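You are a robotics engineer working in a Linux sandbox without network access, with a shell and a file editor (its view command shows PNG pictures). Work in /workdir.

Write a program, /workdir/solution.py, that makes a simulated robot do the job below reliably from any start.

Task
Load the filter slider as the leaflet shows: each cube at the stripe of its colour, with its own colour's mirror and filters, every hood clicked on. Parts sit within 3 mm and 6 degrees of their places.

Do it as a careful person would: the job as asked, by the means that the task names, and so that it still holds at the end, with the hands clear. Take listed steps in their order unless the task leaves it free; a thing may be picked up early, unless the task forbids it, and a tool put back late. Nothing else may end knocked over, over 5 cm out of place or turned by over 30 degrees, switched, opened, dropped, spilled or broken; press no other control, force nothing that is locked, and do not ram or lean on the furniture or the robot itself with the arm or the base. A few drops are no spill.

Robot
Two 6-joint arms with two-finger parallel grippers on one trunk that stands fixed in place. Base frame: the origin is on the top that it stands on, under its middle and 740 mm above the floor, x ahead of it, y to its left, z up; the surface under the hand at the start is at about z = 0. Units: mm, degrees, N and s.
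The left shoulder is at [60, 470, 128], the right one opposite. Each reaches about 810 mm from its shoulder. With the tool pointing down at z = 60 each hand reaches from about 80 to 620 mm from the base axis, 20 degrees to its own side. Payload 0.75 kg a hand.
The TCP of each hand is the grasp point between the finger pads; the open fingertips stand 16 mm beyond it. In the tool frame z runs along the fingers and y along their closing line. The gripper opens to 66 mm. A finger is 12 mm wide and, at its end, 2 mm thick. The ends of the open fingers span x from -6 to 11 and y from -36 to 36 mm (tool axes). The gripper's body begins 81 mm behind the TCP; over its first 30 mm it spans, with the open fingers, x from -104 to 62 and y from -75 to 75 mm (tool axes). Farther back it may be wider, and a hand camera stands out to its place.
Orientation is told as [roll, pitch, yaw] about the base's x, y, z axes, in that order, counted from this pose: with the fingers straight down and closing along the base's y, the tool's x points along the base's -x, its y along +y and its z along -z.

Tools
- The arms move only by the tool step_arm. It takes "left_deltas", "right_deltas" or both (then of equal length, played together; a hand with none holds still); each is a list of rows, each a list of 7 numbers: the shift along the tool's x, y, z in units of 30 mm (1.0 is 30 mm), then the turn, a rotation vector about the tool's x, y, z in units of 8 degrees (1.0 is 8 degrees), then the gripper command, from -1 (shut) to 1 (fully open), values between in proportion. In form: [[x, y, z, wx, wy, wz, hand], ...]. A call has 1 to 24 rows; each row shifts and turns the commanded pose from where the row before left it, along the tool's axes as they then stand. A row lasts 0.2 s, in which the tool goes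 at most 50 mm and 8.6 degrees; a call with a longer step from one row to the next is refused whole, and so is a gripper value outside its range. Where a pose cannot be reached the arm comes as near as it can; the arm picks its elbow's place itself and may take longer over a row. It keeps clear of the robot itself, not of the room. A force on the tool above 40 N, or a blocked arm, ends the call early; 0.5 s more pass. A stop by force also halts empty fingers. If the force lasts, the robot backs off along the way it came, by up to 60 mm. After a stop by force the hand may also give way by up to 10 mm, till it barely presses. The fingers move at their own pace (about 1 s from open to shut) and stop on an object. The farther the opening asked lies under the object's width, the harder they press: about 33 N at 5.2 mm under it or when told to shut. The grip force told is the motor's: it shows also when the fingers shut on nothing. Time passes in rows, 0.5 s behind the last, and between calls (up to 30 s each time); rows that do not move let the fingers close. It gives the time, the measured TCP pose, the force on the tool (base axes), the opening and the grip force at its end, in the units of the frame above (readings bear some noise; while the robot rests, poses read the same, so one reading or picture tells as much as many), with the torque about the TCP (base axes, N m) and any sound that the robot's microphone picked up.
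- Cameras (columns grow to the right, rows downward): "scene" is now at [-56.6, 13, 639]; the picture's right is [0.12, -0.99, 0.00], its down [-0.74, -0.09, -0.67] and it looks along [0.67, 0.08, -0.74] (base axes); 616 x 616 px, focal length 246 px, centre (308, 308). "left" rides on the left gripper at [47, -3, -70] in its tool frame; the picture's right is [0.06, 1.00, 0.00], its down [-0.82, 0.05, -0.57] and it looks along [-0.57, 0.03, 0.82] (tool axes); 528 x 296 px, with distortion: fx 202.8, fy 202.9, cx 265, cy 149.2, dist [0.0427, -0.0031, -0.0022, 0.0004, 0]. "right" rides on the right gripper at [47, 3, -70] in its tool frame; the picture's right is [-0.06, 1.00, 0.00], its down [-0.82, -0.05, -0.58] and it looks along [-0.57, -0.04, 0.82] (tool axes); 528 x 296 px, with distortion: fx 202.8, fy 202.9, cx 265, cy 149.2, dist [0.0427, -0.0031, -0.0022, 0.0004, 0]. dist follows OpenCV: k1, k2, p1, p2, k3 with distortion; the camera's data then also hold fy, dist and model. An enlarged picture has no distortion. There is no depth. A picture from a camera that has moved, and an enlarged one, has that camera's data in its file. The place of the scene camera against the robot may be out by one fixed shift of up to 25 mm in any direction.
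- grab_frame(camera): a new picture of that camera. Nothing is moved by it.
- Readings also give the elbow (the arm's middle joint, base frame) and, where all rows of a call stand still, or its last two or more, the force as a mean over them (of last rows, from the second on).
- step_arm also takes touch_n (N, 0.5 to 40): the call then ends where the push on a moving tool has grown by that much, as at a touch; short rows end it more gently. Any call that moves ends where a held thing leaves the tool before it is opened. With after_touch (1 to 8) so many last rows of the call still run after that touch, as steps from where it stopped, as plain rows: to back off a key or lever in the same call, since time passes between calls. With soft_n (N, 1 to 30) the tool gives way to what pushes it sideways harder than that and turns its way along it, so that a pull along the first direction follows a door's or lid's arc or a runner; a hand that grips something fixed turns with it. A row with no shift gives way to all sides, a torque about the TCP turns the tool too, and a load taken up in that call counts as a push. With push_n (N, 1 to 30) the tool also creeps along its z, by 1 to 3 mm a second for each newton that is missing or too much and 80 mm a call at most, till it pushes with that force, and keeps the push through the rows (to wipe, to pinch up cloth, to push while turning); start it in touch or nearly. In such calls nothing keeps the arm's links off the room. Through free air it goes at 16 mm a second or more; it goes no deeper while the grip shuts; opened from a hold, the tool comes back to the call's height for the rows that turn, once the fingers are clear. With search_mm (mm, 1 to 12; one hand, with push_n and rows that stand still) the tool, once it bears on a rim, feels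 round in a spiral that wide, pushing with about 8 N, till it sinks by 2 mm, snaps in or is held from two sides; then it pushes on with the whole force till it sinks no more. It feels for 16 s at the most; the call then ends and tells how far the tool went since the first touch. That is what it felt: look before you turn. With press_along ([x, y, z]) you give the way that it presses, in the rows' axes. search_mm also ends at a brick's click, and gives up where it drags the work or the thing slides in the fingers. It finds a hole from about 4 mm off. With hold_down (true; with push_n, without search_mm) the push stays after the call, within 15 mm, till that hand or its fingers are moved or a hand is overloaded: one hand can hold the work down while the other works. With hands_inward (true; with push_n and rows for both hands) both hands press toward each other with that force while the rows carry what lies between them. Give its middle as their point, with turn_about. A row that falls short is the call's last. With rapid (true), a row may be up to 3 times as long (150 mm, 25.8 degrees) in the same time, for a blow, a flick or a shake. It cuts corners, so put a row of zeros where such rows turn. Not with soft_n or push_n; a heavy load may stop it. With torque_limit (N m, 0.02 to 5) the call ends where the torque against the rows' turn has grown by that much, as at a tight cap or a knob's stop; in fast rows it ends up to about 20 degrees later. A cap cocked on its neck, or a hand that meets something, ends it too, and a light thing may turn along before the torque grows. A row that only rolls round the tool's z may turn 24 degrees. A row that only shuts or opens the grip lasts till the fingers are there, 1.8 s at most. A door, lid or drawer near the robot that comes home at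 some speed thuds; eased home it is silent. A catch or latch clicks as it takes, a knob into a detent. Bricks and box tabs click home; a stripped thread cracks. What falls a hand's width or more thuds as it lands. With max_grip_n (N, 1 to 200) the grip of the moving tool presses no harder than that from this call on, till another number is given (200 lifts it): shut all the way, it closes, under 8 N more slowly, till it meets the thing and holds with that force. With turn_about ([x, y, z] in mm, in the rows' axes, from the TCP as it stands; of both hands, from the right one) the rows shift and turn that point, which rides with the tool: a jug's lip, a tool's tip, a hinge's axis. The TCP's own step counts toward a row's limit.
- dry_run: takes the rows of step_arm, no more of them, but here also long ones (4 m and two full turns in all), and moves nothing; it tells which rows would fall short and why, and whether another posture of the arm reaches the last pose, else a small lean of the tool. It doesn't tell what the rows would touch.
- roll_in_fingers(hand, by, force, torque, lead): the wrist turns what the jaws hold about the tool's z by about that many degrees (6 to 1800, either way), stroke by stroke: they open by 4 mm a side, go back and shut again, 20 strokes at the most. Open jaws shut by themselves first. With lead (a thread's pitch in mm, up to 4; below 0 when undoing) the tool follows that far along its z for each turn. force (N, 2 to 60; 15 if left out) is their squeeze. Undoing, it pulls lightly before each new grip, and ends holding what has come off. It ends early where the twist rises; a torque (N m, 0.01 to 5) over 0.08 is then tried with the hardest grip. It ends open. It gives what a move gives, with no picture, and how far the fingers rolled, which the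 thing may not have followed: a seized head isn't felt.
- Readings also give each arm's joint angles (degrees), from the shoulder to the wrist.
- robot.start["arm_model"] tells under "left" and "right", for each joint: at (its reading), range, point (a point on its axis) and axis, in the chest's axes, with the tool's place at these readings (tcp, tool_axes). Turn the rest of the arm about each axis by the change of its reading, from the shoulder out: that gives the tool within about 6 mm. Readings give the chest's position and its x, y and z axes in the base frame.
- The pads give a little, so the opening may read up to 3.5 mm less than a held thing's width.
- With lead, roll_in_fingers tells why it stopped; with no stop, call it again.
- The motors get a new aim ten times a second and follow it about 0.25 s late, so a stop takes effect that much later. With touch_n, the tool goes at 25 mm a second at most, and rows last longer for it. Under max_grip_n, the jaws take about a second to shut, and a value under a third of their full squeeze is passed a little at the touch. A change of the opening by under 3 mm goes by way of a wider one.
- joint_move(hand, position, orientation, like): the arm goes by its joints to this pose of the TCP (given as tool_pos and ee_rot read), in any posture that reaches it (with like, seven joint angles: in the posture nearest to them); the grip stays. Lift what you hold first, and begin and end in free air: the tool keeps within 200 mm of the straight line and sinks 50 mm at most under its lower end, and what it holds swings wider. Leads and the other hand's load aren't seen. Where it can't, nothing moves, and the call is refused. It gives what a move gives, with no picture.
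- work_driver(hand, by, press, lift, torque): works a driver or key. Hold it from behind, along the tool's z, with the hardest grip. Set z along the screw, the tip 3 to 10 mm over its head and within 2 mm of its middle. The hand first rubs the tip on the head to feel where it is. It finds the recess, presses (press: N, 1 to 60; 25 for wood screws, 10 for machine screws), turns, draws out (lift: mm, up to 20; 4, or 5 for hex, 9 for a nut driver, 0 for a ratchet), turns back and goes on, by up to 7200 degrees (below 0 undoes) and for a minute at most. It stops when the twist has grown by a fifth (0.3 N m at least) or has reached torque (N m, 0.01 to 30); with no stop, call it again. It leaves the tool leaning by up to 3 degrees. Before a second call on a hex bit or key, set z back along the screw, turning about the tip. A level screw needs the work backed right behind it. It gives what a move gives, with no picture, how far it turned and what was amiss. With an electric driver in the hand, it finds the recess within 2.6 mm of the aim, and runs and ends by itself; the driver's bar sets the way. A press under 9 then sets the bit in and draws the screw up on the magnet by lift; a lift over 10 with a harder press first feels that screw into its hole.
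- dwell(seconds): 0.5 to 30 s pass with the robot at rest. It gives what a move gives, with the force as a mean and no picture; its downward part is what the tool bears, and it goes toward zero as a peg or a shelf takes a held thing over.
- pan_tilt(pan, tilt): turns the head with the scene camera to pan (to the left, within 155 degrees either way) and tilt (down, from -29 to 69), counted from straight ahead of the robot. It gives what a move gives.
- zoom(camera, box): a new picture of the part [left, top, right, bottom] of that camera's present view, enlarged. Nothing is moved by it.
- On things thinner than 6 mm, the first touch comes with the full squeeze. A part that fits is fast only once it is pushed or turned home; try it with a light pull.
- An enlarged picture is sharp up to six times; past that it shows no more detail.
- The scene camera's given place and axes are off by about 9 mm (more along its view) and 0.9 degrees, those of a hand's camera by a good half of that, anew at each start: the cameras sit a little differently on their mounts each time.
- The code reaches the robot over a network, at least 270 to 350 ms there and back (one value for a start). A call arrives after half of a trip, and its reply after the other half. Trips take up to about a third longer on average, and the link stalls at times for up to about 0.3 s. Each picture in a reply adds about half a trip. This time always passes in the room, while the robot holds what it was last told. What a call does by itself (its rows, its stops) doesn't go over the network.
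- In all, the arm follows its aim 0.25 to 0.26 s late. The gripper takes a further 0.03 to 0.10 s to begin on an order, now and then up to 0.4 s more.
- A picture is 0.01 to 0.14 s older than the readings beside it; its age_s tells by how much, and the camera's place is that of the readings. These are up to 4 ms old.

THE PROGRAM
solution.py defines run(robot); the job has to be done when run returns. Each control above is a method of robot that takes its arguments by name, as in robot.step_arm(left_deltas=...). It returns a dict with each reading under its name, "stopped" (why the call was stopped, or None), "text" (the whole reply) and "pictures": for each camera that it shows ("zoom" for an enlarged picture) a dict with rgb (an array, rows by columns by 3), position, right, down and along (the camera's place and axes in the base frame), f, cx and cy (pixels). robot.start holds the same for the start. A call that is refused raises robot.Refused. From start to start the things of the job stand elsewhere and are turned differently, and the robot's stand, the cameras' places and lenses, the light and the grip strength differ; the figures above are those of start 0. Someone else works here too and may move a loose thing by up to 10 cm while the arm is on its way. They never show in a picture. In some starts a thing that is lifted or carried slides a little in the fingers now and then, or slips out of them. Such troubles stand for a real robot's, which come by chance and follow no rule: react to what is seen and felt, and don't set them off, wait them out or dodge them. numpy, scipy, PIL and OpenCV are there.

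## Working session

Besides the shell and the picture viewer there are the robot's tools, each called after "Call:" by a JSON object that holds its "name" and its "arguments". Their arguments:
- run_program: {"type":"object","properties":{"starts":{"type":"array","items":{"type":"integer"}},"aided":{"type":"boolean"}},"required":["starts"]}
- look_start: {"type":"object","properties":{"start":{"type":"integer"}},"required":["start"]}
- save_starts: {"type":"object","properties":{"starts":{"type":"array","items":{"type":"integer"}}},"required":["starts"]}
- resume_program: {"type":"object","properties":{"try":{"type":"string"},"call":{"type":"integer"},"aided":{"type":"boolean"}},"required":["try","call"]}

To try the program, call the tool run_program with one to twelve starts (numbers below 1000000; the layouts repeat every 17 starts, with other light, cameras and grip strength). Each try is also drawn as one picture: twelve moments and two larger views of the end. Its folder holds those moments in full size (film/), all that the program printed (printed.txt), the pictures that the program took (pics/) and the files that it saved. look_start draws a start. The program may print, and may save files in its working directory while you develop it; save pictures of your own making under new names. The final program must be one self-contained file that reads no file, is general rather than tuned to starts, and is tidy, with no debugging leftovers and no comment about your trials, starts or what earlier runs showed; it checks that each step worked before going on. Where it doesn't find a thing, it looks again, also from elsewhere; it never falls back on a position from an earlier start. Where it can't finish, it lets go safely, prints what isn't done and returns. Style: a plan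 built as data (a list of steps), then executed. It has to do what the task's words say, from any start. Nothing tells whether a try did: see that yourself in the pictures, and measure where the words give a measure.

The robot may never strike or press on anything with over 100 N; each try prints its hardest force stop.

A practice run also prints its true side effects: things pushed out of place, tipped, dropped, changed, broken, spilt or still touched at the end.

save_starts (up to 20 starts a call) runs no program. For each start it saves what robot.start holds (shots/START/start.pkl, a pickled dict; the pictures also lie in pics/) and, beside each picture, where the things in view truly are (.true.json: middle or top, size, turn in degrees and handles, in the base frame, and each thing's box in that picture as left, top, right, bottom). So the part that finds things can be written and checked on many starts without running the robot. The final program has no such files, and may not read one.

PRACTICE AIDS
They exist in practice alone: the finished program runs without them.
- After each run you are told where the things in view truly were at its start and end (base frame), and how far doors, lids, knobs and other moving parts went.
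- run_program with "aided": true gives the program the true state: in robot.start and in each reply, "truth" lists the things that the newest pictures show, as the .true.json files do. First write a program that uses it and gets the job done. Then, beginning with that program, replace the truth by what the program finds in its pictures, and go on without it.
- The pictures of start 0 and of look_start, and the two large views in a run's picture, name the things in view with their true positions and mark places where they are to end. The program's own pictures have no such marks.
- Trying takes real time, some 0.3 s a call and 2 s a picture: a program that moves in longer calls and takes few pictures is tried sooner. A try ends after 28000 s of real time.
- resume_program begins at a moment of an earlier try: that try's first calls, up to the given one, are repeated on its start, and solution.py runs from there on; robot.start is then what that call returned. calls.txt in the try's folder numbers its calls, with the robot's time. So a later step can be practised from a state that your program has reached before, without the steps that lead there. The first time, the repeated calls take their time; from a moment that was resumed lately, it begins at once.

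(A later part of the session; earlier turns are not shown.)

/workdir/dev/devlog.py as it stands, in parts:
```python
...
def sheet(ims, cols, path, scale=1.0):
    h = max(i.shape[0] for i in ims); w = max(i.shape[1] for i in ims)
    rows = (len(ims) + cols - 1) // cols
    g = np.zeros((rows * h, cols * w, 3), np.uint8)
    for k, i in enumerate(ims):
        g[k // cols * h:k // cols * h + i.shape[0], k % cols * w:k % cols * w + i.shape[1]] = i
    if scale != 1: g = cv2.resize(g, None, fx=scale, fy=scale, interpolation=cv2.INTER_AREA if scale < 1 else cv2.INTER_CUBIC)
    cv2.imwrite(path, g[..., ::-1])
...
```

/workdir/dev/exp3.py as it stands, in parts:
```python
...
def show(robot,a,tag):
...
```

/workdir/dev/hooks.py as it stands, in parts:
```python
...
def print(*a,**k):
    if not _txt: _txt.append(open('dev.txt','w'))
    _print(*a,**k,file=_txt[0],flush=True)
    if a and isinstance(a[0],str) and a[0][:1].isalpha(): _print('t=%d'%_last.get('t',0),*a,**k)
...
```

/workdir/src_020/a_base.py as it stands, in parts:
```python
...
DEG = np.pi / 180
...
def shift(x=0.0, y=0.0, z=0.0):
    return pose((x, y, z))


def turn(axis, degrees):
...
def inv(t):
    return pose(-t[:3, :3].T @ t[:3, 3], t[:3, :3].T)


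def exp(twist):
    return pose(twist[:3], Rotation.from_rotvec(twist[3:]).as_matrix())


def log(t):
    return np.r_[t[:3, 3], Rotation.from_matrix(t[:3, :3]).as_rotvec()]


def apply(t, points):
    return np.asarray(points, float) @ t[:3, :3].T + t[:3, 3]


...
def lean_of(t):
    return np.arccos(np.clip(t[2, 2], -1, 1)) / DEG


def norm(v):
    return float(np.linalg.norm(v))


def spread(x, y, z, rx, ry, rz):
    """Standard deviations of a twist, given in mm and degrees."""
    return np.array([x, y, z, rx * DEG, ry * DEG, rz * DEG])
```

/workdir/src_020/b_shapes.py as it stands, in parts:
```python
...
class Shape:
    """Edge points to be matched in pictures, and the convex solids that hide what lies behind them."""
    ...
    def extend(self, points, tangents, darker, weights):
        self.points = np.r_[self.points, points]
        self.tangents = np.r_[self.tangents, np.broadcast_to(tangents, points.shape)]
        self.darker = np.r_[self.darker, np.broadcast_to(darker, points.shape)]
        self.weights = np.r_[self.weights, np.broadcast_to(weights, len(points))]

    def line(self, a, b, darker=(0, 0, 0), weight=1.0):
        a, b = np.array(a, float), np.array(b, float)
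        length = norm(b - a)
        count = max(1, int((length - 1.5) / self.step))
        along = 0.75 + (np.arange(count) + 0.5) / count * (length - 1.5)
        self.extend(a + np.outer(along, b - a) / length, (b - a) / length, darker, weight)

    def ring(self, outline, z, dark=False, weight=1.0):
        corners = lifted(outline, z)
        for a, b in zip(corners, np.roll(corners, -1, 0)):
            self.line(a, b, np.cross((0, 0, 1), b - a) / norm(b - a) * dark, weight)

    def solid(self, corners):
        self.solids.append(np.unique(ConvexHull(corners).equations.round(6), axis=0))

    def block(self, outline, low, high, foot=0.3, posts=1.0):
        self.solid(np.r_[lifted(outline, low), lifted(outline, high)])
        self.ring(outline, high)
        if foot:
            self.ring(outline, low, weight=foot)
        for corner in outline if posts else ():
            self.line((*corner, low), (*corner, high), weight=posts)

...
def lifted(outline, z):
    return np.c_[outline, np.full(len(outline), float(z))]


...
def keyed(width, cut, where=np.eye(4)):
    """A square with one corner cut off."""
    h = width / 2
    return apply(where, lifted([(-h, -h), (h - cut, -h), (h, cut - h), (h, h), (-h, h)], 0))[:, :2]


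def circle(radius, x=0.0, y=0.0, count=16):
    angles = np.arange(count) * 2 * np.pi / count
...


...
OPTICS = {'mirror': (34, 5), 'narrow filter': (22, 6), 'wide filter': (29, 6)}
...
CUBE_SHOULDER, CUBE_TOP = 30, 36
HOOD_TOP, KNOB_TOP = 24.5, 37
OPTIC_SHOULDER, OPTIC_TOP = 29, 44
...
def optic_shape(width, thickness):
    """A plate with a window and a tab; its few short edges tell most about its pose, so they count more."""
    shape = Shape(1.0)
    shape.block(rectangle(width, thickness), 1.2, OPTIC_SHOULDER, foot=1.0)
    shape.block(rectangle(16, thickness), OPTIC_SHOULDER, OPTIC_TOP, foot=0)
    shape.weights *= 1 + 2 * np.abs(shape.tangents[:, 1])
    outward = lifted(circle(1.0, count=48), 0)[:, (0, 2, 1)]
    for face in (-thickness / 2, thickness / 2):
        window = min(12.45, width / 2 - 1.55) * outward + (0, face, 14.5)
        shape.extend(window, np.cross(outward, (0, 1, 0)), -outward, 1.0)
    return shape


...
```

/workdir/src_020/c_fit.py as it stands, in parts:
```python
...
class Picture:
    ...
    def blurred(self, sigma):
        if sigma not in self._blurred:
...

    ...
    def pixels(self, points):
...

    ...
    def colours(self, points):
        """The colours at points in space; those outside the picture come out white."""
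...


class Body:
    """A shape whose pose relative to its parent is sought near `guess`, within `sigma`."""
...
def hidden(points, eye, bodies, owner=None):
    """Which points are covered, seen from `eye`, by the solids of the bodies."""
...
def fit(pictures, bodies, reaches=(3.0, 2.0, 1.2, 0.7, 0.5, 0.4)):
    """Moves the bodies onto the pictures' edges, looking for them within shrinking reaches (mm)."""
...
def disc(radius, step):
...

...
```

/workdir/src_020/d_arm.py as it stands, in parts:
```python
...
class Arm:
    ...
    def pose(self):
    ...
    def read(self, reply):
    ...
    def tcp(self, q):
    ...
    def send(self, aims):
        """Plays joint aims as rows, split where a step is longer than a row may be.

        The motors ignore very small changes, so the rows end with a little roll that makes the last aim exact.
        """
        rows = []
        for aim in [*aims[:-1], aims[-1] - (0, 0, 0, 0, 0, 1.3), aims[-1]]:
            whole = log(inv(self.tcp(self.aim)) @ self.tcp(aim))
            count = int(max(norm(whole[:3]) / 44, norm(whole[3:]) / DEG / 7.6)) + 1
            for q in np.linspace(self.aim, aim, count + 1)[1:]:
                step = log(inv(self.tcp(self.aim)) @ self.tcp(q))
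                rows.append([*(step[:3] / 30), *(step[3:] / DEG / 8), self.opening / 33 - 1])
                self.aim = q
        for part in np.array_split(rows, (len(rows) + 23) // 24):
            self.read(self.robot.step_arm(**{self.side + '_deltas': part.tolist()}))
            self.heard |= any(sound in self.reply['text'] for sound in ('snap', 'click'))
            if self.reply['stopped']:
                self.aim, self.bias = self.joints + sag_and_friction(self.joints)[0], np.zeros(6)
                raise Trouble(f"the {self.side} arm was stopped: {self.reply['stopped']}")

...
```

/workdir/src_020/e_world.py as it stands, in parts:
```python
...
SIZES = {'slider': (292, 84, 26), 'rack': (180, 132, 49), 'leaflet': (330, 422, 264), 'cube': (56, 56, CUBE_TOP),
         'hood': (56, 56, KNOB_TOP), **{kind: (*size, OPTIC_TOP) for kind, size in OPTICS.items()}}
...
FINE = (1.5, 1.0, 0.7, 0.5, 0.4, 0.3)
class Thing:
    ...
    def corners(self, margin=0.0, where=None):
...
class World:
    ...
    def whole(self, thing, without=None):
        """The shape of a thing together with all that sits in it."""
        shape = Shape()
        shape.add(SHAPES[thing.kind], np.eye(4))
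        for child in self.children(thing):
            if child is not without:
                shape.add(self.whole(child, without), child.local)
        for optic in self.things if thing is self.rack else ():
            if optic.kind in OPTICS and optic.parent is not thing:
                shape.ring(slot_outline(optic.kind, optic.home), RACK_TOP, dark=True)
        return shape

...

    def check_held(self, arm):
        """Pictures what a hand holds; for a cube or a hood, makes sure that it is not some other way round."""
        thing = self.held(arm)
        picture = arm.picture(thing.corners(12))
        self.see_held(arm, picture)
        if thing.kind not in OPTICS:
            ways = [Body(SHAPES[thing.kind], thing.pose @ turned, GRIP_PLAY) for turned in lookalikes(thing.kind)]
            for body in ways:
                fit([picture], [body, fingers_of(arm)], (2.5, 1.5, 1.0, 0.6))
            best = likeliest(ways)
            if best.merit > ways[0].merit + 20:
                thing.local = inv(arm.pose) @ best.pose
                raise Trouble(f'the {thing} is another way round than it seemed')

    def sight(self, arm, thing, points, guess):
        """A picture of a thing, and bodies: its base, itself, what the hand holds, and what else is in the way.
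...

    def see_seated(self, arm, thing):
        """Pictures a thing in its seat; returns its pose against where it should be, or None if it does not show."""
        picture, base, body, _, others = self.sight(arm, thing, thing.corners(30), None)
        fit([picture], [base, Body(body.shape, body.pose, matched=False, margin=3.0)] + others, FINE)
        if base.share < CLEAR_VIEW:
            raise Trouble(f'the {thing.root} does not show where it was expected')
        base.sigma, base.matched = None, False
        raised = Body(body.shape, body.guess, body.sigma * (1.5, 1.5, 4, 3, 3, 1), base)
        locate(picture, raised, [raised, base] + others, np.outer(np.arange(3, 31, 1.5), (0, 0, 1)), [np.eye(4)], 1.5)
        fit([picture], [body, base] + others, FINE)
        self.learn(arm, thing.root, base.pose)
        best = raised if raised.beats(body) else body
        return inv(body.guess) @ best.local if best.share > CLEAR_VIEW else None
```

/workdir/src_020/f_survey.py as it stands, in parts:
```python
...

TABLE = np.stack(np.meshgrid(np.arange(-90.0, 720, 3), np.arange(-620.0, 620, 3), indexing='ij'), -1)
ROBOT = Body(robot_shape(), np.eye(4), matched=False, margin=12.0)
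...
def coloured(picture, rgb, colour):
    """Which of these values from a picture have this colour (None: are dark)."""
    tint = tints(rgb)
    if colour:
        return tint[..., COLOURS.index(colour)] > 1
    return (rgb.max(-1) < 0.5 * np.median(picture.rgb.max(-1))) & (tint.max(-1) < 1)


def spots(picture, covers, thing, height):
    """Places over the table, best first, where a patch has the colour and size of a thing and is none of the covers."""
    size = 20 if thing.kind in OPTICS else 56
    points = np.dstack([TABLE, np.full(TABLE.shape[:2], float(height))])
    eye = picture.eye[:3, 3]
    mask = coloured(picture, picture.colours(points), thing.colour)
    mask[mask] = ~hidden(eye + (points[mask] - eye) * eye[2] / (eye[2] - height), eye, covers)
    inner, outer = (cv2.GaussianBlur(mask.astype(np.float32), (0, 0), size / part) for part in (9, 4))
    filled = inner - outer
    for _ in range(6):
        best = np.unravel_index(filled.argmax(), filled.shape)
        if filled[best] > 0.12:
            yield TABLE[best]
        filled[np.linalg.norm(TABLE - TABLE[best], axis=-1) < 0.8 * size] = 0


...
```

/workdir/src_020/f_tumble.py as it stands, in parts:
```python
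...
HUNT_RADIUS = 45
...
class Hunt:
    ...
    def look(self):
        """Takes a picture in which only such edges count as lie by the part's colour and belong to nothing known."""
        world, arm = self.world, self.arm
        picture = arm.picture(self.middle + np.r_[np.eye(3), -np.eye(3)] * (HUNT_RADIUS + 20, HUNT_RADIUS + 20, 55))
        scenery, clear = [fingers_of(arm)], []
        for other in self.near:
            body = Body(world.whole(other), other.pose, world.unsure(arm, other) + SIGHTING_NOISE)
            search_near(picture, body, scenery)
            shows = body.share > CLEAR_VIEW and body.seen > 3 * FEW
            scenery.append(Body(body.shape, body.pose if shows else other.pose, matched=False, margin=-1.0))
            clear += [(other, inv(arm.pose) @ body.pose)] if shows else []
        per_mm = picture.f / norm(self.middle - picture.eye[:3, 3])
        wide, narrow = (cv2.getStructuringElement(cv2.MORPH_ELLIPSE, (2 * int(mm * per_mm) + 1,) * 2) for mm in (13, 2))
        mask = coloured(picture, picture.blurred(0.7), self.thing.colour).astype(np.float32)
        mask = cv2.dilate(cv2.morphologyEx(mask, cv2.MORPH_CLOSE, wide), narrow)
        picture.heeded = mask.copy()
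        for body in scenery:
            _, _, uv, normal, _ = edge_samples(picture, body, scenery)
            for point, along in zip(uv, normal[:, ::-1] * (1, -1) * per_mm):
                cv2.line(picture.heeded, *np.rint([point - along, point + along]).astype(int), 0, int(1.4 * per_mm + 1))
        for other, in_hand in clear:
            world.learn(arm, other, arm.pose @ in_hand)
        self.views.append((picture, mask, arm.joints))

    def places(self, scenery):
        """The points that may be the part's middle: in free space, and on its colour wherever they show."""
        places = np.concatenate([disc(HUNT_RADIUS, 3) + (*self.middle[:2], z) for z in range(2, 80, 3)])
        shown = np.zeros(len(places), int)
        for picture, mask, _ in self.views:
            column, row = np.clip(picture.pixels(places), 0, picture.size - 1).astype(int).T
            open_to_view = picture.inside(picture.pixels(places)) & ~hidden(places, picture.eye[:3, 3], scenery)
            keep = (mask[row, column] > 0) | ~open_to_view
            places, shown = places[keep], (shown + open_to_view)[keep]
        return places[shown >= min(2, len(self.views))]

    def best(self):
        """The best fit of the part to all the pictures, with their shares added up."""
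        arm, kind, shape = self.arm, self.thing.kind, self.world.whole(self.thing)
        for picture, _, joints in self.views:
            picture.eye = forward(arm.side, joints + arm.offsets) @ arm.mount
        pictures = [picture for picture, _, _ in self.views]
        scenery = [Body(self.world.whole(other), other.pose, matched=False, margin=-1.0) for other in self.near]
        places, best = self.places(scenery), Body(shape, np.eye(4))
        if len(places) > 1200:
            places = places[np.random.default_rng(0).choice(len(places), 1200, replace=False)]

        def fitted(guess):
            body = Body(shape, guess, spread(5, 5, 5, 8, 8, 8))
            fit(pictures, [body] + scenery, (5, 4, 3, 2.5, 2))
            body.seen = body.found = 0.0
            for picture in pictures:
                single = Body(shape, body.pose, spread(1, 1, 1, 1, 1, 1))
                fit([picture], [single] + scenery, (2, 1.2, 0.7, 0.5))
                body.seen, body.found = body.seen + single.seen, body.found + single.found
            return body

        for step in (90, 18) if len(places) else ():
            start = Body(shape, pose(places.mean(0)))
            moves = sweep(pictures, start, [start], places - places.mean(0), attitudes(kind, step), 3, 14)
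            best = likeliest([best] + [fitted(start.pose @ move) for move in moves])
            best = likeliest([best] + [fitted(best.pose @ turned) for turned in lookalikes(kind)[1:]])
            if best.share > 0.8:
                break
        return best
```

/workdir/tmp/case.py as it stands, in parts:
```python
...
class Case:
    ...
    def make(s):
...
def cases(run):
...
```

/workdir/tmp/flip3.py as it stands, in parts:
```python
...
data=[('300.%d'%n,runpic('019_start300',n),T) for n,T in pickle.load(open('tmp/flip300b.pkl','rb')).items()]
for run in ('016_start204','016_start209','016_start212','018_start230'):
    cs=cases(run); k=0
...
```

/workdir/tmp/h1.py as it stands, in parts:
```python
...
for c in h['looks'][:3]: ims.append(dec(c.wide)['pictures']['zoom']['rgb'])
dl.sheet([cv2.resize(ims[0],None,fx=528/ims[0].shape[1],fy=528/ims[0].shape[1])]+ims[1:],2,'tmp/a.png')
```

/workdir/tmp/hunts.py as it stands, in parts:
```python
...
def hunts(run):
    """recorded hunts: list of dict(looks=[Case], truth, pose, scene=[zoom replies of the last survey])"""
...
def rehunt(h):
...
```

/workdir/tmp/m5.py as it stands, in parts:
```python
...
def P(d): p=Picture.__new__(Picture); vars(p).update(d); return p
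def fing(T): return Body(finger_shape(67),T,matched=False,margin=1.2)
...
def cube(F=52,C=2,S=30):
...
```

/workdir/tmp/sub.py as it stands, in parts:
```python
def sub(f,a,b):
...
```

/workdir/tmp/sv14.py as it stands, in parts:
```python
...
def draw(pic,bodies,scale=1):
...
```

```bash
cd /workdir && cat > tmp/m6.py <<'E'
sys_argv=__import__('sys').argv; exec(open('/workdir/tmp/m5.py').read())
# rectified side faces of upright cubes from nominal runs (yaw is certain there)
faces={k:[] for k in range(4)}
for run in ('016_start204','016_start209','016_start212'):
    for n,c in cases(run).items():
        t=c.d['world']['things'][c.thing]
        if c.fn=='see_seated' and t['kind']=='cube':
            w,arm,t=c.make(); p,base,body,_,oth=w.sight(arm,t,t.corners(30),None); fit([p],[base,body]+oth,FINE); T=body.pose
            for k in range(4):
                F=T@turn('z',90*k); e=apply(inv(F),p.eye[:3,3])-(28,0,15); cs=e[0]/norm(e)
                if cs>.2:
                    g=np.stack(np.meshgrid(np.arange(-30,30,.2),np.arange(38,-2,-.2)),-1); pts=apply(F,np.dstack([np.full(g.shape[:2],28.),g]))
                    faces[k].append((cs,p.colours(pts)))
for kind,run,d,T,tip in D:
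    if kind=='cube' and run[-3:] in('243',):
        p=P(d); b=Body(cube(53,1.75),T,spread(3,3,3,3,3,3)); fit([p],[b,fing(tip)],(3,2,1.2,.7,.5,.4)); T=b.pose
        for k in range(4):
                F=T@turn('z',90*k); e=apply(inv(F),p.eye[:3,3])-(28,0,15); cs=e[0]/norm(e)
                if cs>.2:
                    g=np.stack(np.meshgrid(np.arange(-30,30,.2),np.arange(38,-2,-.2)),-1); pts=apply(F,np.dstack([np.full(g.shape[:2],28.),g]))
                    faces[k].append((cs,p.colours(pts)))
ims=[]
for j in range(3):
  for k in range(4):
    f=sorted(faces[k],key=lambda a:-a[0]); im=np.clip(255*(f[j][1]/255)**.6,0,255).astype(np.uint8) if len(f)>j else np.zeros((200,300,3),np.uint8)
    for z in (5,10,15,20,25,30): cv2.line(im,(0,int((38-z)*5)),(12,int((38-z)*5)),(255,255,0))
    cv2.circle(im,(150,int((38-17)*5)),55,(255,255,0),1); cv2.putText(im,['+x','+y','-x','-y'][k],(4,16),0,.5,(255,255,0)); ims.append(im)
dl.sheet(ims,4,'tmp/a.png',1.1)
E
python tmp/m6.py
```

```text
(no output)
```

View /workdir/tmp/a.png

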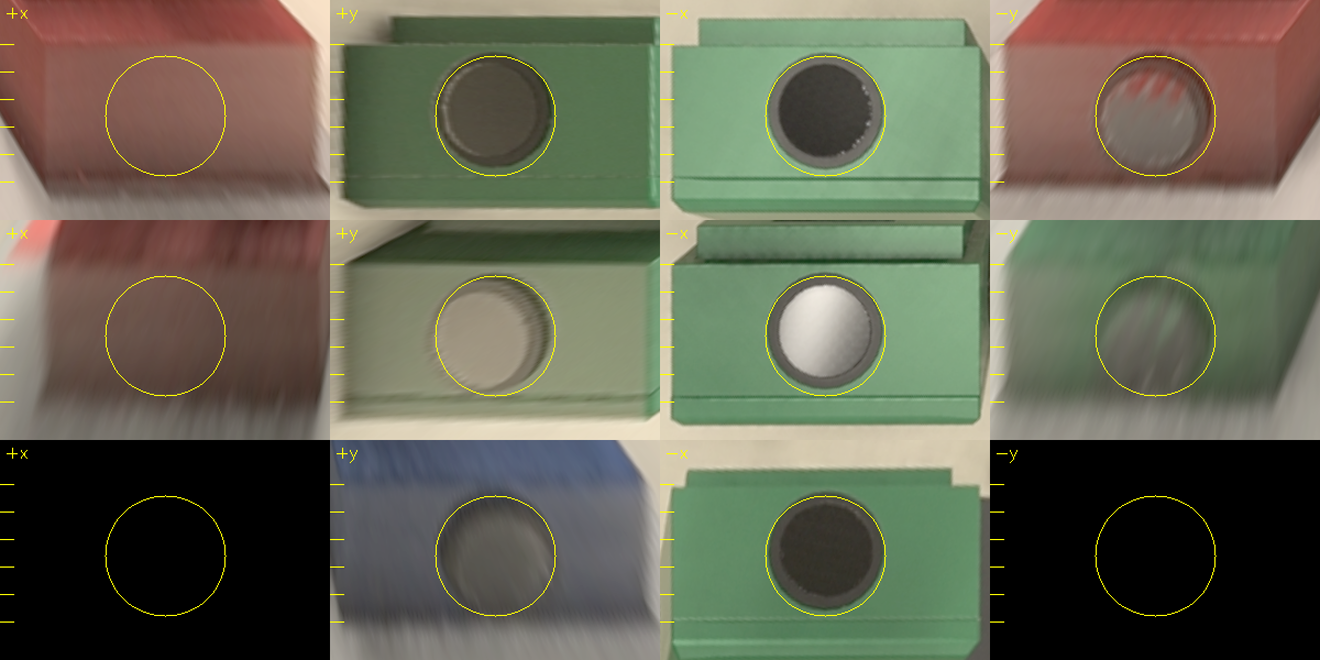

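```bash
cd /workdir && python - <<'E'
exec(open('/workdir/tmp/sub.py').read())
sub('b_shapes.py','HOOD_TOP, KNOB_TOP = 24.5, 37','HOOD_TOP, KNOB_TOP = 24.8, 37')
sub('b_shapes.py','''    def solid(self, corners):''','''    def hoop(self, radius, where, count):
        """The edge of a dark disc that faces along the y axis of a frame."""
        outward = lifted(circle(1.0, count=count), 0)[:, (0, 2, 1)] @ where[:3, :3].T
        self.extend(where[:3, 3] + radius * outward, np.cross(outward, where[:3, 1]), -outward, 1.0)

    def solid(self, corners):''')
sub('b_shapes.py','''    outward = lifted(circle(1.0, count=48), 0)[:, (0, 2, 1)]
    for face in (-thickness / 2, thickness / 2):
        window = min(12.45, width / 2 - 1.55) * outward + (0, face, 14.5)
        shape.extend(window, np.cross(outward, (0, 1, 0)), -outward, 1.0)
''','''    for face in (-thickness / 2, thickness / 2):
        shape.hoop(min(12.45, width / 2 - 1.55), shift(0, face, OPTIC_SHOULDER / 2), 48)
''')
sub('b_shapes.py','''    shape = Shape()
    shape.block(keyed(56, 6), 2, CUBE_SHOULDER)
''','''    """A block with a chamfered sole, ports in three of its sides and a slotted lip on top."""
    shape, outline, sole = Shape(), keyed(56, 6), keyed(53, 5.1)
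    shape.block(outline, 1.8, CUBE_SHOULDER)
    shape.solid(np.r_[lifted(sole, 0), lifted(outline, 1.8), lifted(outline, 4)])
    shape.ring(sole, 0)
    for yaw in (0, 90, 180):
        shape.hoop(10.5, turn('z', yaw) @ shift(0, 28, 18), 32)
''')
sub('d_arm.py','''        rows = []
        for aim in [*aims[:-1], aims[-1] - (0, 0, 0, 0, 0, 1.3), aims[-1]]:
            whole = log(inv(self.tcp(self.aim)) @ self.tcp(aim))
            count = int(max(norm(whole[:3]) / 44, norm(whole[3:]) / DEG / 7.6)) + 1
            for q in np.linspace(self.aim, aim, count + 1)[1:]:
                step = log(inv(self.tcp(self.aim)) @ self.tcp(q))
                rows.append([*(step[:3] / 30), *(step[3:] / DEG / 8), self.opening / 33 - 1])
                self.aim = q
        for part in np.array_split(rows, (len(rows) + 23) // 24):
''','''        rows, stops = [], [self.aim, *aims[:-1], aims[-1] - (0, 0, 0, 0, 0, 1.3), aims[-1]]
        for start, end in itertools.pairwise(stops):
            whole = log(inv(self.tcp(start)) @ self.tcp(end))
            count = int(max(norm(whole[:3]) / 44, norm(whole[3:]) / DEG / 7.6)) + 1
            for before, after in itertools.pairwise(np.linspace(0, 1, count + 1)):
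                step = log(inv(exp(before * whole)) @ exp(after * whole))
                rows.append([*(step[:3] / 30), *(step[3:] / DEG / 8), self.opening / 33 - 1])
        self.aim = aims[-1]
        for part in np.array_split(rows, (len(rows) + 23) // 24):
''')
sub('e_world.py','''    def check_held(self, arm):
        """Pictures what a hand holds; for a cube or a hood, makes sure that it is not some other way round."""''','''    def check_held(self, arm):
        """Pictures what a hand holds; if the top of a cube or hood should face the camera, makes sure that it does."""''')
sub('e_world.py','''        if thing.kind not in OPTICS:
            ways''','''        if thing.kind not in OPTICS and lean_of(pose(rot=LOOKING_BACK) @ thing.local) < 45:
            ways''')
sub('e_world.py','''lean_of(pose(rot=LOOKING_BACK) @ thing.local) < 45:''','''lean_of(thing.local) > 140:''')
sub('f_survey.py','''np.arange(-90.0, 720, 3)''','''np.arange(-30.0, 720, 3)''')
sub('f_survey.py','''    return (rgb.max(-1) < 0.5 * np.median(picture.rgb.max(-1))) & (tint.max(-1) < 1)
''','''    return (rgb.max(-1) < 0.55 * np.median(picture.rgb.max(-1))) & (tint.max(-1) < 1)


def grown(mask, radius):
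    """A mask grown by so many pixels; a negative radius shrinks it."""
    if radius < 0:
        return ~grown(~mask, -radius)
    return cv2.distanceTransform((~mask).astype(np.uint8), cv2.DIST_L2, 5) <= radius


def filled_in(mask, radius):
    return grown(grown(mask, radius), -radius)
''')
sub('f_survey.py','''    inner, outer = (cv2''','''    mask = mask if thing.colour else filled_in(mask, 9)
    inner, outer = (cv2''')
sub('f_tumble.py','''        wide, narrow = (cv2.getStructuringElement(cv2.MORPH_ELLIPSE, (2 * int(mm * per_mm) + 1,) * 2) for mm in (13, 2))
        mask = coloured(picture, picture.blurred(0.7), self.thing.colour).astype(np.float32)
        mask = cv2.dilate(cv2.morphologyEx(mask, cv2.MORPH_CLOSE, wide), narrow)
        picture.heeded = mask.copy()
''','''        mask, slight = coloured(picture, picture.blurred(0.7), self.thing.colour), self.thing.kind in OPTICS
        if not slight:
            # Seen at a slant, a cube's sides lose their colour.
            mask |= grown(mask, 25 * per_mm) & coloured(picture, picture.blurred(0.7), None)
        mask = grown(filled_in(mask, (13 if slight else 26) * per_mm), 2 * per_mm)
        picture.heeded = grown(mask, 0 if slight else 15 * per_mm).astype(np.float32)
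        inside = cv2.distanceTransform(mask.astype(np.uint8), cv2.DIST_L2, 5) / per_mm
''')
sub('f_tumble.py','''        self.views.append((picture, mask, arm.joints))''','''        self.views.append((picture, inside, arm.joints))''')
sub('f_tumble.py','''        """The points that may be the part's middle: in free space, and on its colour wherever they show."""
        places = np.concatenate([disc(HUNT_RADIUS, 3) + (*self.middle[:2], z) for z in range(2, 80, 3)])
        shown = np.zeros(len(places), int)
        for picture, mask, _ in self.views:
            column, row = np.clip(picture.pixels(places), 0, picture.size - 1).astype(int).T
            open_to_view = picture.inside(picture.pixels(places)) & ~hidden(places, picture.eye[:3, 3], scenery)
            keep = (mask[row, column] > 0) | ~open_to_view
            places, shown = places[keep], (shown + open_to_view)[keep]
        return places[shown >= min(2, len(self.views))]
''','''        """Points that may be the part's middle: in free space, and well inside its colour wherever they show."""
        places = np.concatenate([disc(HUNT_RADIUS, 3) + (*self.middle[:2], z) for z in range(2, 80, 3)])
        places = np.random.default_rng(0).permutation(places)
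        shown, depth = np.zeros(len(places), int), np.full(len(places), min(SIZES[self.thing.kind]) / 3)
        for picture, inside, _ in self.views:
            column, row = np.clip(picture.pixels(places), 0, picture.size - 1).astype(int).T
            open_to_view = picture.inside(picture.pixels(places)) & ~hidden(places, picture.eye[:3, 3], scenery)
            shown, depth = shown + open_to_view, np.where(open_to_view, np.minimum(depth, inside[row, column]), depth)
        keep = (shown >= 2) & (depth > 0)
        return places[keep][np.argsort(-depth[keep], kind='stable')[:1200]]
''')
sub('f_tumble.py','''        if len(places) > 1200:
            places = places[np.random.default_rng(0).choice(len(places), 1200, replace=False)]
''','')
E
cat > tmp/h2.py <<'E'
exec(open('/workdir/tmp/hunts.py').read())
import os; os.makedirs('tmp/fo',exist_ok=True)
for a in sys.argv[1:]:
    run,ks=a.split(':'); H=hunts(run)
    for k in (range(len(H)) if ks=='all' else map(int,ks.split(','))):
        h=H[k]
        if not h['truth']: continue
        t0=time.time(); w,arm,t,Hn=rehunt(h); b=Hn.best(); mid=apply(b.pose,(0,0,SIZES[t.kind][2]/2))
        print(run[-3:],k,t,'%d/%d=%.2f'%(b.found,b.seen,b.share),mid.round(),'tilt %.0f'%lean_of(b.pose),h['truth'][:1],'old tilt %.0f'%lean_of(h['pose']),'turn from old %.0f'%(norm(log(inv(h['pose'])@b.pose)[3:])/DEG),'%.0fs'%(time.time()-t0),flush=True)
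        dl.sheet([draw(p,[b],1) for p,_,_ in Hn.views],3,'tmp/fo/%s_%d.jpg'%(run[-3:],k))
E
(python tmp/h2.py 020_start240:0,1,2,3,5 020_start241:all 020_start242:all > tmp/r1.txt 2>&1 &) ; python tmp/h2.py 020_start243:0,2,3,4,9,11 018_start231:0,1,3,4,5 > tmp/r2.txt 2>&1; sleep 20; cat tmp/r1.txt tmp/r2.txt
```

```text
Still running in the background as job /tmp/bash_jobs.1000/626ff751b882 (pid 7264).
```

```bash
cd /workdir; ls; cat /tmp/bash_jobs.1000/626ff751b882/rc 2>/dev/null; echo ---; cat tmp/r1.txt; echo ---; cat tmp/r2.txt; wc -l src/*.py
```

```text
dev
pics
runs
shots
solution.py
src
src_014
src_015
src_016
src_017
src_018
src_019
src_020
start0
tmp
---
240 0 red cube 1230/1481=0.83 [ 389. -346.   17.] tilt 179 [([388.0, -354.0, 18.0], 180)] old tilt 179 turn from old 1 29s
240 1 red cube 1618/1799=0.90 [ 324. -164.   15.] tilt 0 [([331.0, -171.0, 18.0], 0)] old tilt 0 turn from old 0 29s
240 2 green cube 1822/2046=0.89 [ 368. -328.   26.] tilt 91 [([370.0, -336.0, 28.0], 90)] old tilt 92 turn from old 2 31s
240 3 blue cube 1148/1361=0.84 [ 322. -323.   27.] tilt 148 [([325.0, -328.0, 28.0], 148)] old tilt 148 turn from old 180 155s
240 5 blue cube 1139/1434=0.79 [ 321. -324.   27.] tilt 148 [([325.0, -328.0, 28.0], 148)] old tilt 148 turn from old 0 177s
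241 0 hood 1864/2082=0.90 [ 239. -356.   19.] tilt 149 [([239.0, -357.0, 20.0], 150)] old tilt 150 turn from old 1 54s
241 1 hood 1406/1741=0.81 [131. -15.  19.] tilt 179 [([132.0, -19.0, 19.0], 180)] old tilt 179 turn from old 89 18s
242 0 red cube 1975/2201=0.90 [272.  41.  16.] tilt 0 [([277.0, 43.0, 18.0], 0)] old tilt 1 turn from old 0 31s
---
243 0 green cube 1545/1774=0.87 [ 542. -228.   27.] tilt 90 [([538.0, -220.0, 28.0], 90)] old tilt 90 turn from old 0 36s
243 2 blue cube 1257/1457=0.86 [ 189. -390.   17.] tilt 179 [([190.0, -390.0, 18.0], 180)] old tilt 2 turn from old 179 26s
243 3 blue cube 1209/1362=0.89 [ 190. -391.   17.] tilt 180 [([190.0, -390.0, 18.0], 180)] old tilt 168 turn from old 12 25s
243 4 blue cube 552/687=0.80 [ 189. -390.   16.] tilt 178 [([190.0, -390.0, 18.0], 180)] old tilt 128 turn from old 51 86s
243 9 blue cube 1264/1461=0.86 [ 190. -390.   18.] tilt 179 [([190.0, -390.0, 18.0], 180)] old tilt 165 turn from old 15 26s
243 11 blue cube 962/1181=0.81 [ 190. -390.   19.] tilt 179 [([190.0, -390.0, 18.0], 180)] old tilt 2 turn from old 178 20s
231 0 hood 746/842=0.89 [ 294. -203.   18.] tilt 1 [([292.0, -200.0, 19.0], 0)] old tilt 1 turn from old 1 16s
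231 1 red cube 889/1185=0.75 [ 305. -100.   29.] tilt 173 [([298.0, -97.0, 30.0], 173)] old tilt 173 turn from old 1 143s
231 3 green cube 1147/1691=0.68 [ 295. -150.   34.] tilt 58 [([293.0, -148.0, 35.0], 57)] old tilt 57 turn from old 0 143s
231 4 green cube 1879/2315=0.81 [251.  11.  24.] tilt 19 [([247.0, 12.0, 26.0], 19)] old tilt 19 turn from old 0 31s
   82 src/a_base.py
  229 src/b_shapes.py
  280 src/c_fit.py
  216 src/d_arm.py
  263 src/e_world.py
  174 src/f_survey.py
  104 src/f_tumble.py
  251 src/g_plan.py
  368 src/h_job.py
 1967 total
```

```bash
cd /workdir; cat src/a_base.py src/b_shapes.py
```

```text
"""Loads the filter slider as its leaflet shows: cubes, mirrors, narrow filters, wide filters, hoods.

The arms are soft and their readings are degrees off, so every grip and every insertion is steered by
the hand camera: edge models of the held part and of its seat are fitted to the same picture.
Lengths are in mm; a pose is a 4 x 4 matrix; a twist is (shift, rotation vector in radians).
"""
import copy
import functools
import itertools
from collections import namedtuple

import cv2
import numpy as np
from scipy.optimize import linear_sum_assignment
from scipy.spatial import ConvexHull
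from scipy.spatial.transform import Rotation

DEG = np.pi / 180


class Trouble(Exception):
    """A step did not work out; the text says what was seen or felt."""


# ---------------------------------------------------------------- poses

def pose(pos=(0, 0, 0), rot=None):
    out = np.eye(4)
    out[:3, 3] = pos
    if rot is not None:
        out[:3, :3] = rot
    return out


def shift(x=0.0, y=0.0, z=0.0):
    return pose((x, y, z))


def turn(axis, degrees):
    i, j = {'x': (1, 2), 'y': (2, 0), 'z': (0, 1)}[axis]
    out = np.eye(4)
    out[i, i] = out[j, j] = np.cos(degrees * DEG)
    out[j, i] = np.sin(degrees * DEG)
    out[i, j] = -out[j, i]
    return out


def flat(x, y, yaw, z=0.0):
    return shift(x, y, z) @ turn('z', yaw)


def inv(t):
    return pose(-t[:3, :3].T @ t[:3, 3], t[:3, :3].T)


def exp(twist):
    return pose(twist[:3], Rotation.from_rotvec(twist[3:]).as_matrix())


def log(t):
    return np.r_[t[:3, 3], Rotation.from_matrix(t[:3, :3]).as_rotvec()]


def apply(t, points):
    return np.asarray(points, float) @ t[:3, :3].T + t[:3, 3]


def yaw_of(t):
    return np.arctan2(t[1, 0], t[0, 0]) / DEG


def lean_of(t):
    return np.arccos(np.clip(t[2, 2], -1, 1)) / DEG


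def norm(v):
    return float(np.linalg.norm(v))


def spread(x, y, z, rx, ry, rz):
    """Standard deviations of a twist, given in mm and degrees."""
    return np.array([x, y, z, rx * DEG, ry * DEG, rz * DEG])
# ---------------------------------------------------------------- shapes

class Shape:
    """Edge points to be matched in pictures, and the convex solids that hide what lies behind them."""

    def __init__(self, step=1.5):
        self.step = step
        self.points, self.tangents, self.darker = (np.zeros((0, 3)) for _ in range(3))
        self.weights = np.zeros(0)
        self.solids = []

    def extend(self, points, tangents, darker, weights):
        self.points = np.r_[self.points, points]
        self.tangents = np.r_[self.tangents, np.broadcast_to(tangents, points.shape)]
        self.darker = np.r_[self.darker, np.broadcast_to(darker, points.shape)]
        self.weights = np.r_[self.weights, np.broadcast_to(weights, len(points))]

    def line(self, a, b, darker=(0, 0, 0), weight=1.0):
        a, b = np.array(a, float), np.array(b, float)
        length = norm(b - a)
        count = max(1, int((length - 1.5) / self.step))
        along = 0.75 + (np.arange(count) + 0.5) / count * (length - 1.5)
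        self.extend(a + np.outer(along, b - a) / length, (b - a) / length, darker, weight)

    def ring(self, outline, z, dark=False, weight=1.0):
        corners = lifted(outline, z)
        for a, b in zip(corners, np.roll(corners, -1, 0)):
            self.line(a, b, np.cross((0, 0, 1), b - a) / norm(b - a) * dark, weight)

    def hoop(self, radius, where, count):
        """The edge of a dark disc that faces along the y axis of a frame."""
        outward = lifted(circle(1.0, count=count), 0)[:, (0, 2, 1)] @ where[:3, :3].T
        self.extend(where[:3, 3] + radius * outward, np.cross(outward, where[:3, 1]), -outward, 1.0)

    def solid(self, corners):
        self.solids.append(np.unique(ConvexHull(corners).equations.round(6), axis=0))

    def block(self, outline, low, high, foot=0.3, posts=1.0):
        self.solid(np.r_[lifted(outline, low), lifted(outline, high)])
        self.ring(outline, high)
        if foot:
            self.ring(outline, low, weight=foot)
        for corner in outline if posts else ():
            self.line((*corner, low), (*corner, high), weight=posts)

    def add(self, other, where):
        rot = where[:3, :3].T
        self.extend(apply(where, other.points), other.tangents @ rot, other.darker @ rot, other.weights)
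        self.solids += [planes @ inv(where) for planes in other.solids]

    def distances(self, points):
        """How far outside the solids each point is, at least."""
        planes = np.concatenate(self.solids)
        starts = np.cumsum([0] + [len(solid) for solid in self.solids[:-1]])
        return np.maximum.reduceat(planes[:, :3] @ points.T + planes[:, 3:], starts).min(0)

    def gap_to(self, other, where):
        """The least distance to another shape at a pose."""
        near = self.points[np.abs(self.points - where[:3, 3]).max(1) < 280]
        return min(self.distances(apply(where, other.points)).min(),
                   other.distances(apply(inv(where), near)).min(initial=np.inf))


def lifted(outline, z):
    return np.c_[outline, np.full(len(outline), float(z))]


def rectangle(length, width, where=np.eye(4)):
    return apply(where, np.array([(-1, -1, 0), (1, -1, 0), (1, 1, 0), (-1, 1, 0)]) * (length, width, 0) / 2)[:, :2]


def keyed(width, cut, where=np.eye(4)):
    """A square with one corner cut off."""
    h = width / 2
    return apply(where, lifted([(-h, -h), (h - cut, -h), (h, cut - h), (h, h), (-h, h)], 0))[:, :2]


def circle(radius, x=0.0, y=0.0, count=16):
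    angles = np.arange(count) * 2 * np.pi / count
    return radius * np.c_[np.cos(angles), np.sin(angles)] + (x, y)


COLOURS = ('red', 'green', 'blue')
OPTICS = {'mirror': (34, 5), 'narrow filter': (22, 6), 'wide filter': (29, 6)}
SLIDER_TOP, RACK_TOP = 14, 18
CUBE_SHOULDER, CUBE_TOP = 30, 36
HOOD_TOP, KNOB_TOP = 24.8, 37
OPTIC_SHOULDER, OPTIC_TOP = 29, 44
POCKETS = [shift(x, 5.9, 9) for x in (78, 0, -78)]
STRIPE = shift(0, -39.05, 5.9)
SLOTS = {'mirror': flat(3.54, -3.54, -45, 6), 'narrow filter': flat(-18.8, 0, 90, 6),
         'wide filter': flat(0, 18.8, 0, 6)}
HOOD_SEAT = shift(z=CUBE_SHOULDER)
RACK_PLACES = [shift(x, y, 5) for y in (-48, 0, 48) for x in (-60, 0, 60)]


def slot_outline(kind, where):
    width, thickness = OPTICS[kind]
    return rectangle(width + 1, thickness + 1, where)


def cube_shape():
    """A block with a chamfered sole, ports in three of its sides and a slotted lip on top."""
    shape, outline, sole = Shape(), keyed(56, 6), keyed(53, 5.1)
    shape.block(outline, 1.8, CUBE_SHOULDER)
    shape.solid(np.r_[lifted(sole, 0), lifted(outline, 1.8), lifted(outline, 4)])
    shape.ring(sole, 0)
    for yaw in (0, 90, 180):
        shape.hoop(10.5, turn('z', yaw) @ shift(0, 28, 18), 32)
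    shape.block(keyed(49.2, 2), CUBE_SHOULDER, CUBE_TOP, posts=0)
    for kind, slot in SLOTS.items():
        shape.ring(slot_outline(kind, slot), CUBE_TOP, dark=True)
    return shape


def hood_shape():
    """A box that is open below, with a chamfer inside its rim and a knob on its roof."""
    shape, outside, inside = Shape(), rectangle(56, 56), rectangle(50.2, 50.2)
    wall = [(28, 0), (27, 0), (25.1, 1.75), (25.1, HOOD_TOP), (28, HOOD_TOP)]
    for yaw, corner in zip(range(0, 360, 90), outside):
        shape.solid(apply(turn('z', yaw), [(x, y, z) for x, z in wall for y in (-28, 28)]))
        shape.line((*corner, 0), (*corner, HOOD_TOP))
    shape.block(outside, 22, HOOD_TOP, foot=0, posts=0)
    shape.ring(outside, 0, dark=True)
    shape.ring(inside, 1.75, dark=True)
    shape.ring(inside, 22)
    shape.solid(np.r_[lifted(circle(8), HOOD_TOP), lifted(circle(8), KNOB_TOP)])
    shape.ring(circle(8), KNOB_TOP - 1, weight=0.5)
    return shape


def slider_shape():
    shape = Shape(2.5)
    shape.block(rectangle(240, 84), 0, SLIDER_TOP)
    shape.solid(np.r_[lifted(circle(11, 135), 0), lifted(circle(11, 135), 26)])
    for pocket in POCKETS:
        shape.ring(keyed(57.5, 6.5, pocket), SLIDER_TOP, dark=True)
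        shape.ring(rectangle(44, 10, pocket @ STRIPE), (pocket @ STRIPE)[2, 3])
    return shape


def box_shape(length, width, low, high):
    shape = Shape(4.0)
    shape.block(rectangle(length, width), low, high)
    return shape


def leaflet_shape():
    """A board that leans back from its foot, which is the origin."""
    shape = Shape(6.0)
    foot, top, back = ([(x, y, z) for y in (-211, 211)] for x, z in ((0, 2), (150, 264), (165, 0)))
    shape.solid(foot + top + back)
    shape.line(*foot, (-1, 0, 0))
    shape.line(*top, (1, 0, 0))
    for low, high in zip(foot, top):
        shape.line(low, high)
    return shape


def optic_shape(width, thickness):
    """A plate with a window and a tab; its few short edges tell most about its pose, so they count more."""
    shape = Shape(1.0)
    shape.block(rectangle(width, thickness), 1.2, OPTIC_SHOULDER, foot=1.0)
    shape.block(rectangle(16, thickness), OPTIC_SHOULDER, OPTIC_TOP, foot=0)
    shape.weights *= 1 + 2 * np.abs(shape.tangents[:, 1])
    for face in (-thickness / 2, thickness / 2):
        shape.hoop(min(12.45, width / 2 - 1.55), shift(0, face, OPTIC_SHOULDER / 2), 48)
    return shape


def robot_shape():
    """The camera's post and the arms' bases."""
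    shape = Shape(8.0)
    for x, y, radius, height in ((0, 0, 30, 200), (0, 0, 60, 25), (60, 470, 105, 25), (60, -470, 105, 25),
                                 (60, 470, 70, 170), (60, -470, 70, 170)):
        shape.block(circle(radius, x, y), 0, height)
    return shape


def finger_section(up, gap, side):
    """The corners of a finger `up` mm behind its end, in the frame of the fingertips."""
    near = 5 + 0.224 * up + max(0.0, 0.7 * (up - 56))
    return [(x, side * (gap / 2 + y), -up) for x in (-5 - 0.365 * up, near) for y in (0.1 * up, 1.9 + 0.46 * up)]


def finger_shape(gap):
    shape = Shape(1.0)
    for side in (1, -1):
        for low, high in ((0, 56), (56, 74)):
            shape.solid(finger_section(low, gap, side) + finger_section(high, gap, side))
        near, far = np.array([4.97, side * (gap / 2 - 0.09), 0]), np.array([-4.97, side * (gap / 2 - 0.09), 0.14])
        outer = near + (0, 1.91 * side, 0)
        shape.line(near, far, (0, side, 0))
        shape.line(far, far + 40 * np.array([-0.365, 0.101 * side, -1]), (0, side, 0))
        shape.line(outer, outer + 22 * np.array([0.19, 0.464 * side, -1]), (-1, 0, 0))
    return shape


@functools.cache
def finger_hull(gap):
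    """The fingers with points along all their long edges, for keeping them clear of things."""
    shape = Shape(3.0)
    shape.solids = finger_shape(gap).solids
    for side in (1, -1):
        for low, high in zip(finger_section(-0.75, gap, side), finger_section(56, gap, side)):
            shape.line(low, high)
    return shape


def palm_hull():
    """The gripper's body and its camera, with some room to spare."""
    shape = Shape(14.0)
    shape.block(rectangle(178, 162, shift(-25)), -220, -91)
    shape.block(rectangle(60, 56, shift(48)), -120, -70)
    return shape


@functools.cache
def hand_hull(*gaps):
    """The gripper with its fingers at each of these openings."""
    shape = palm_hull()
    for gap in gaps:
        shape.add(finger_hull(gap), np.eye(4))
    return shape


SHAPES = {'slider': slider_shape(), 'stripe': box_shape(44, 10, -1, 0), 'rack': box_shape(180, 132, 0, RACK_TOP),
          'leaflet': leaflet_shape(), 'cube': cube_shape(), 'hood': hood_shape(),
          **{kind: optic_shape(*size) for kind, size in OPTICS.items()}}
```

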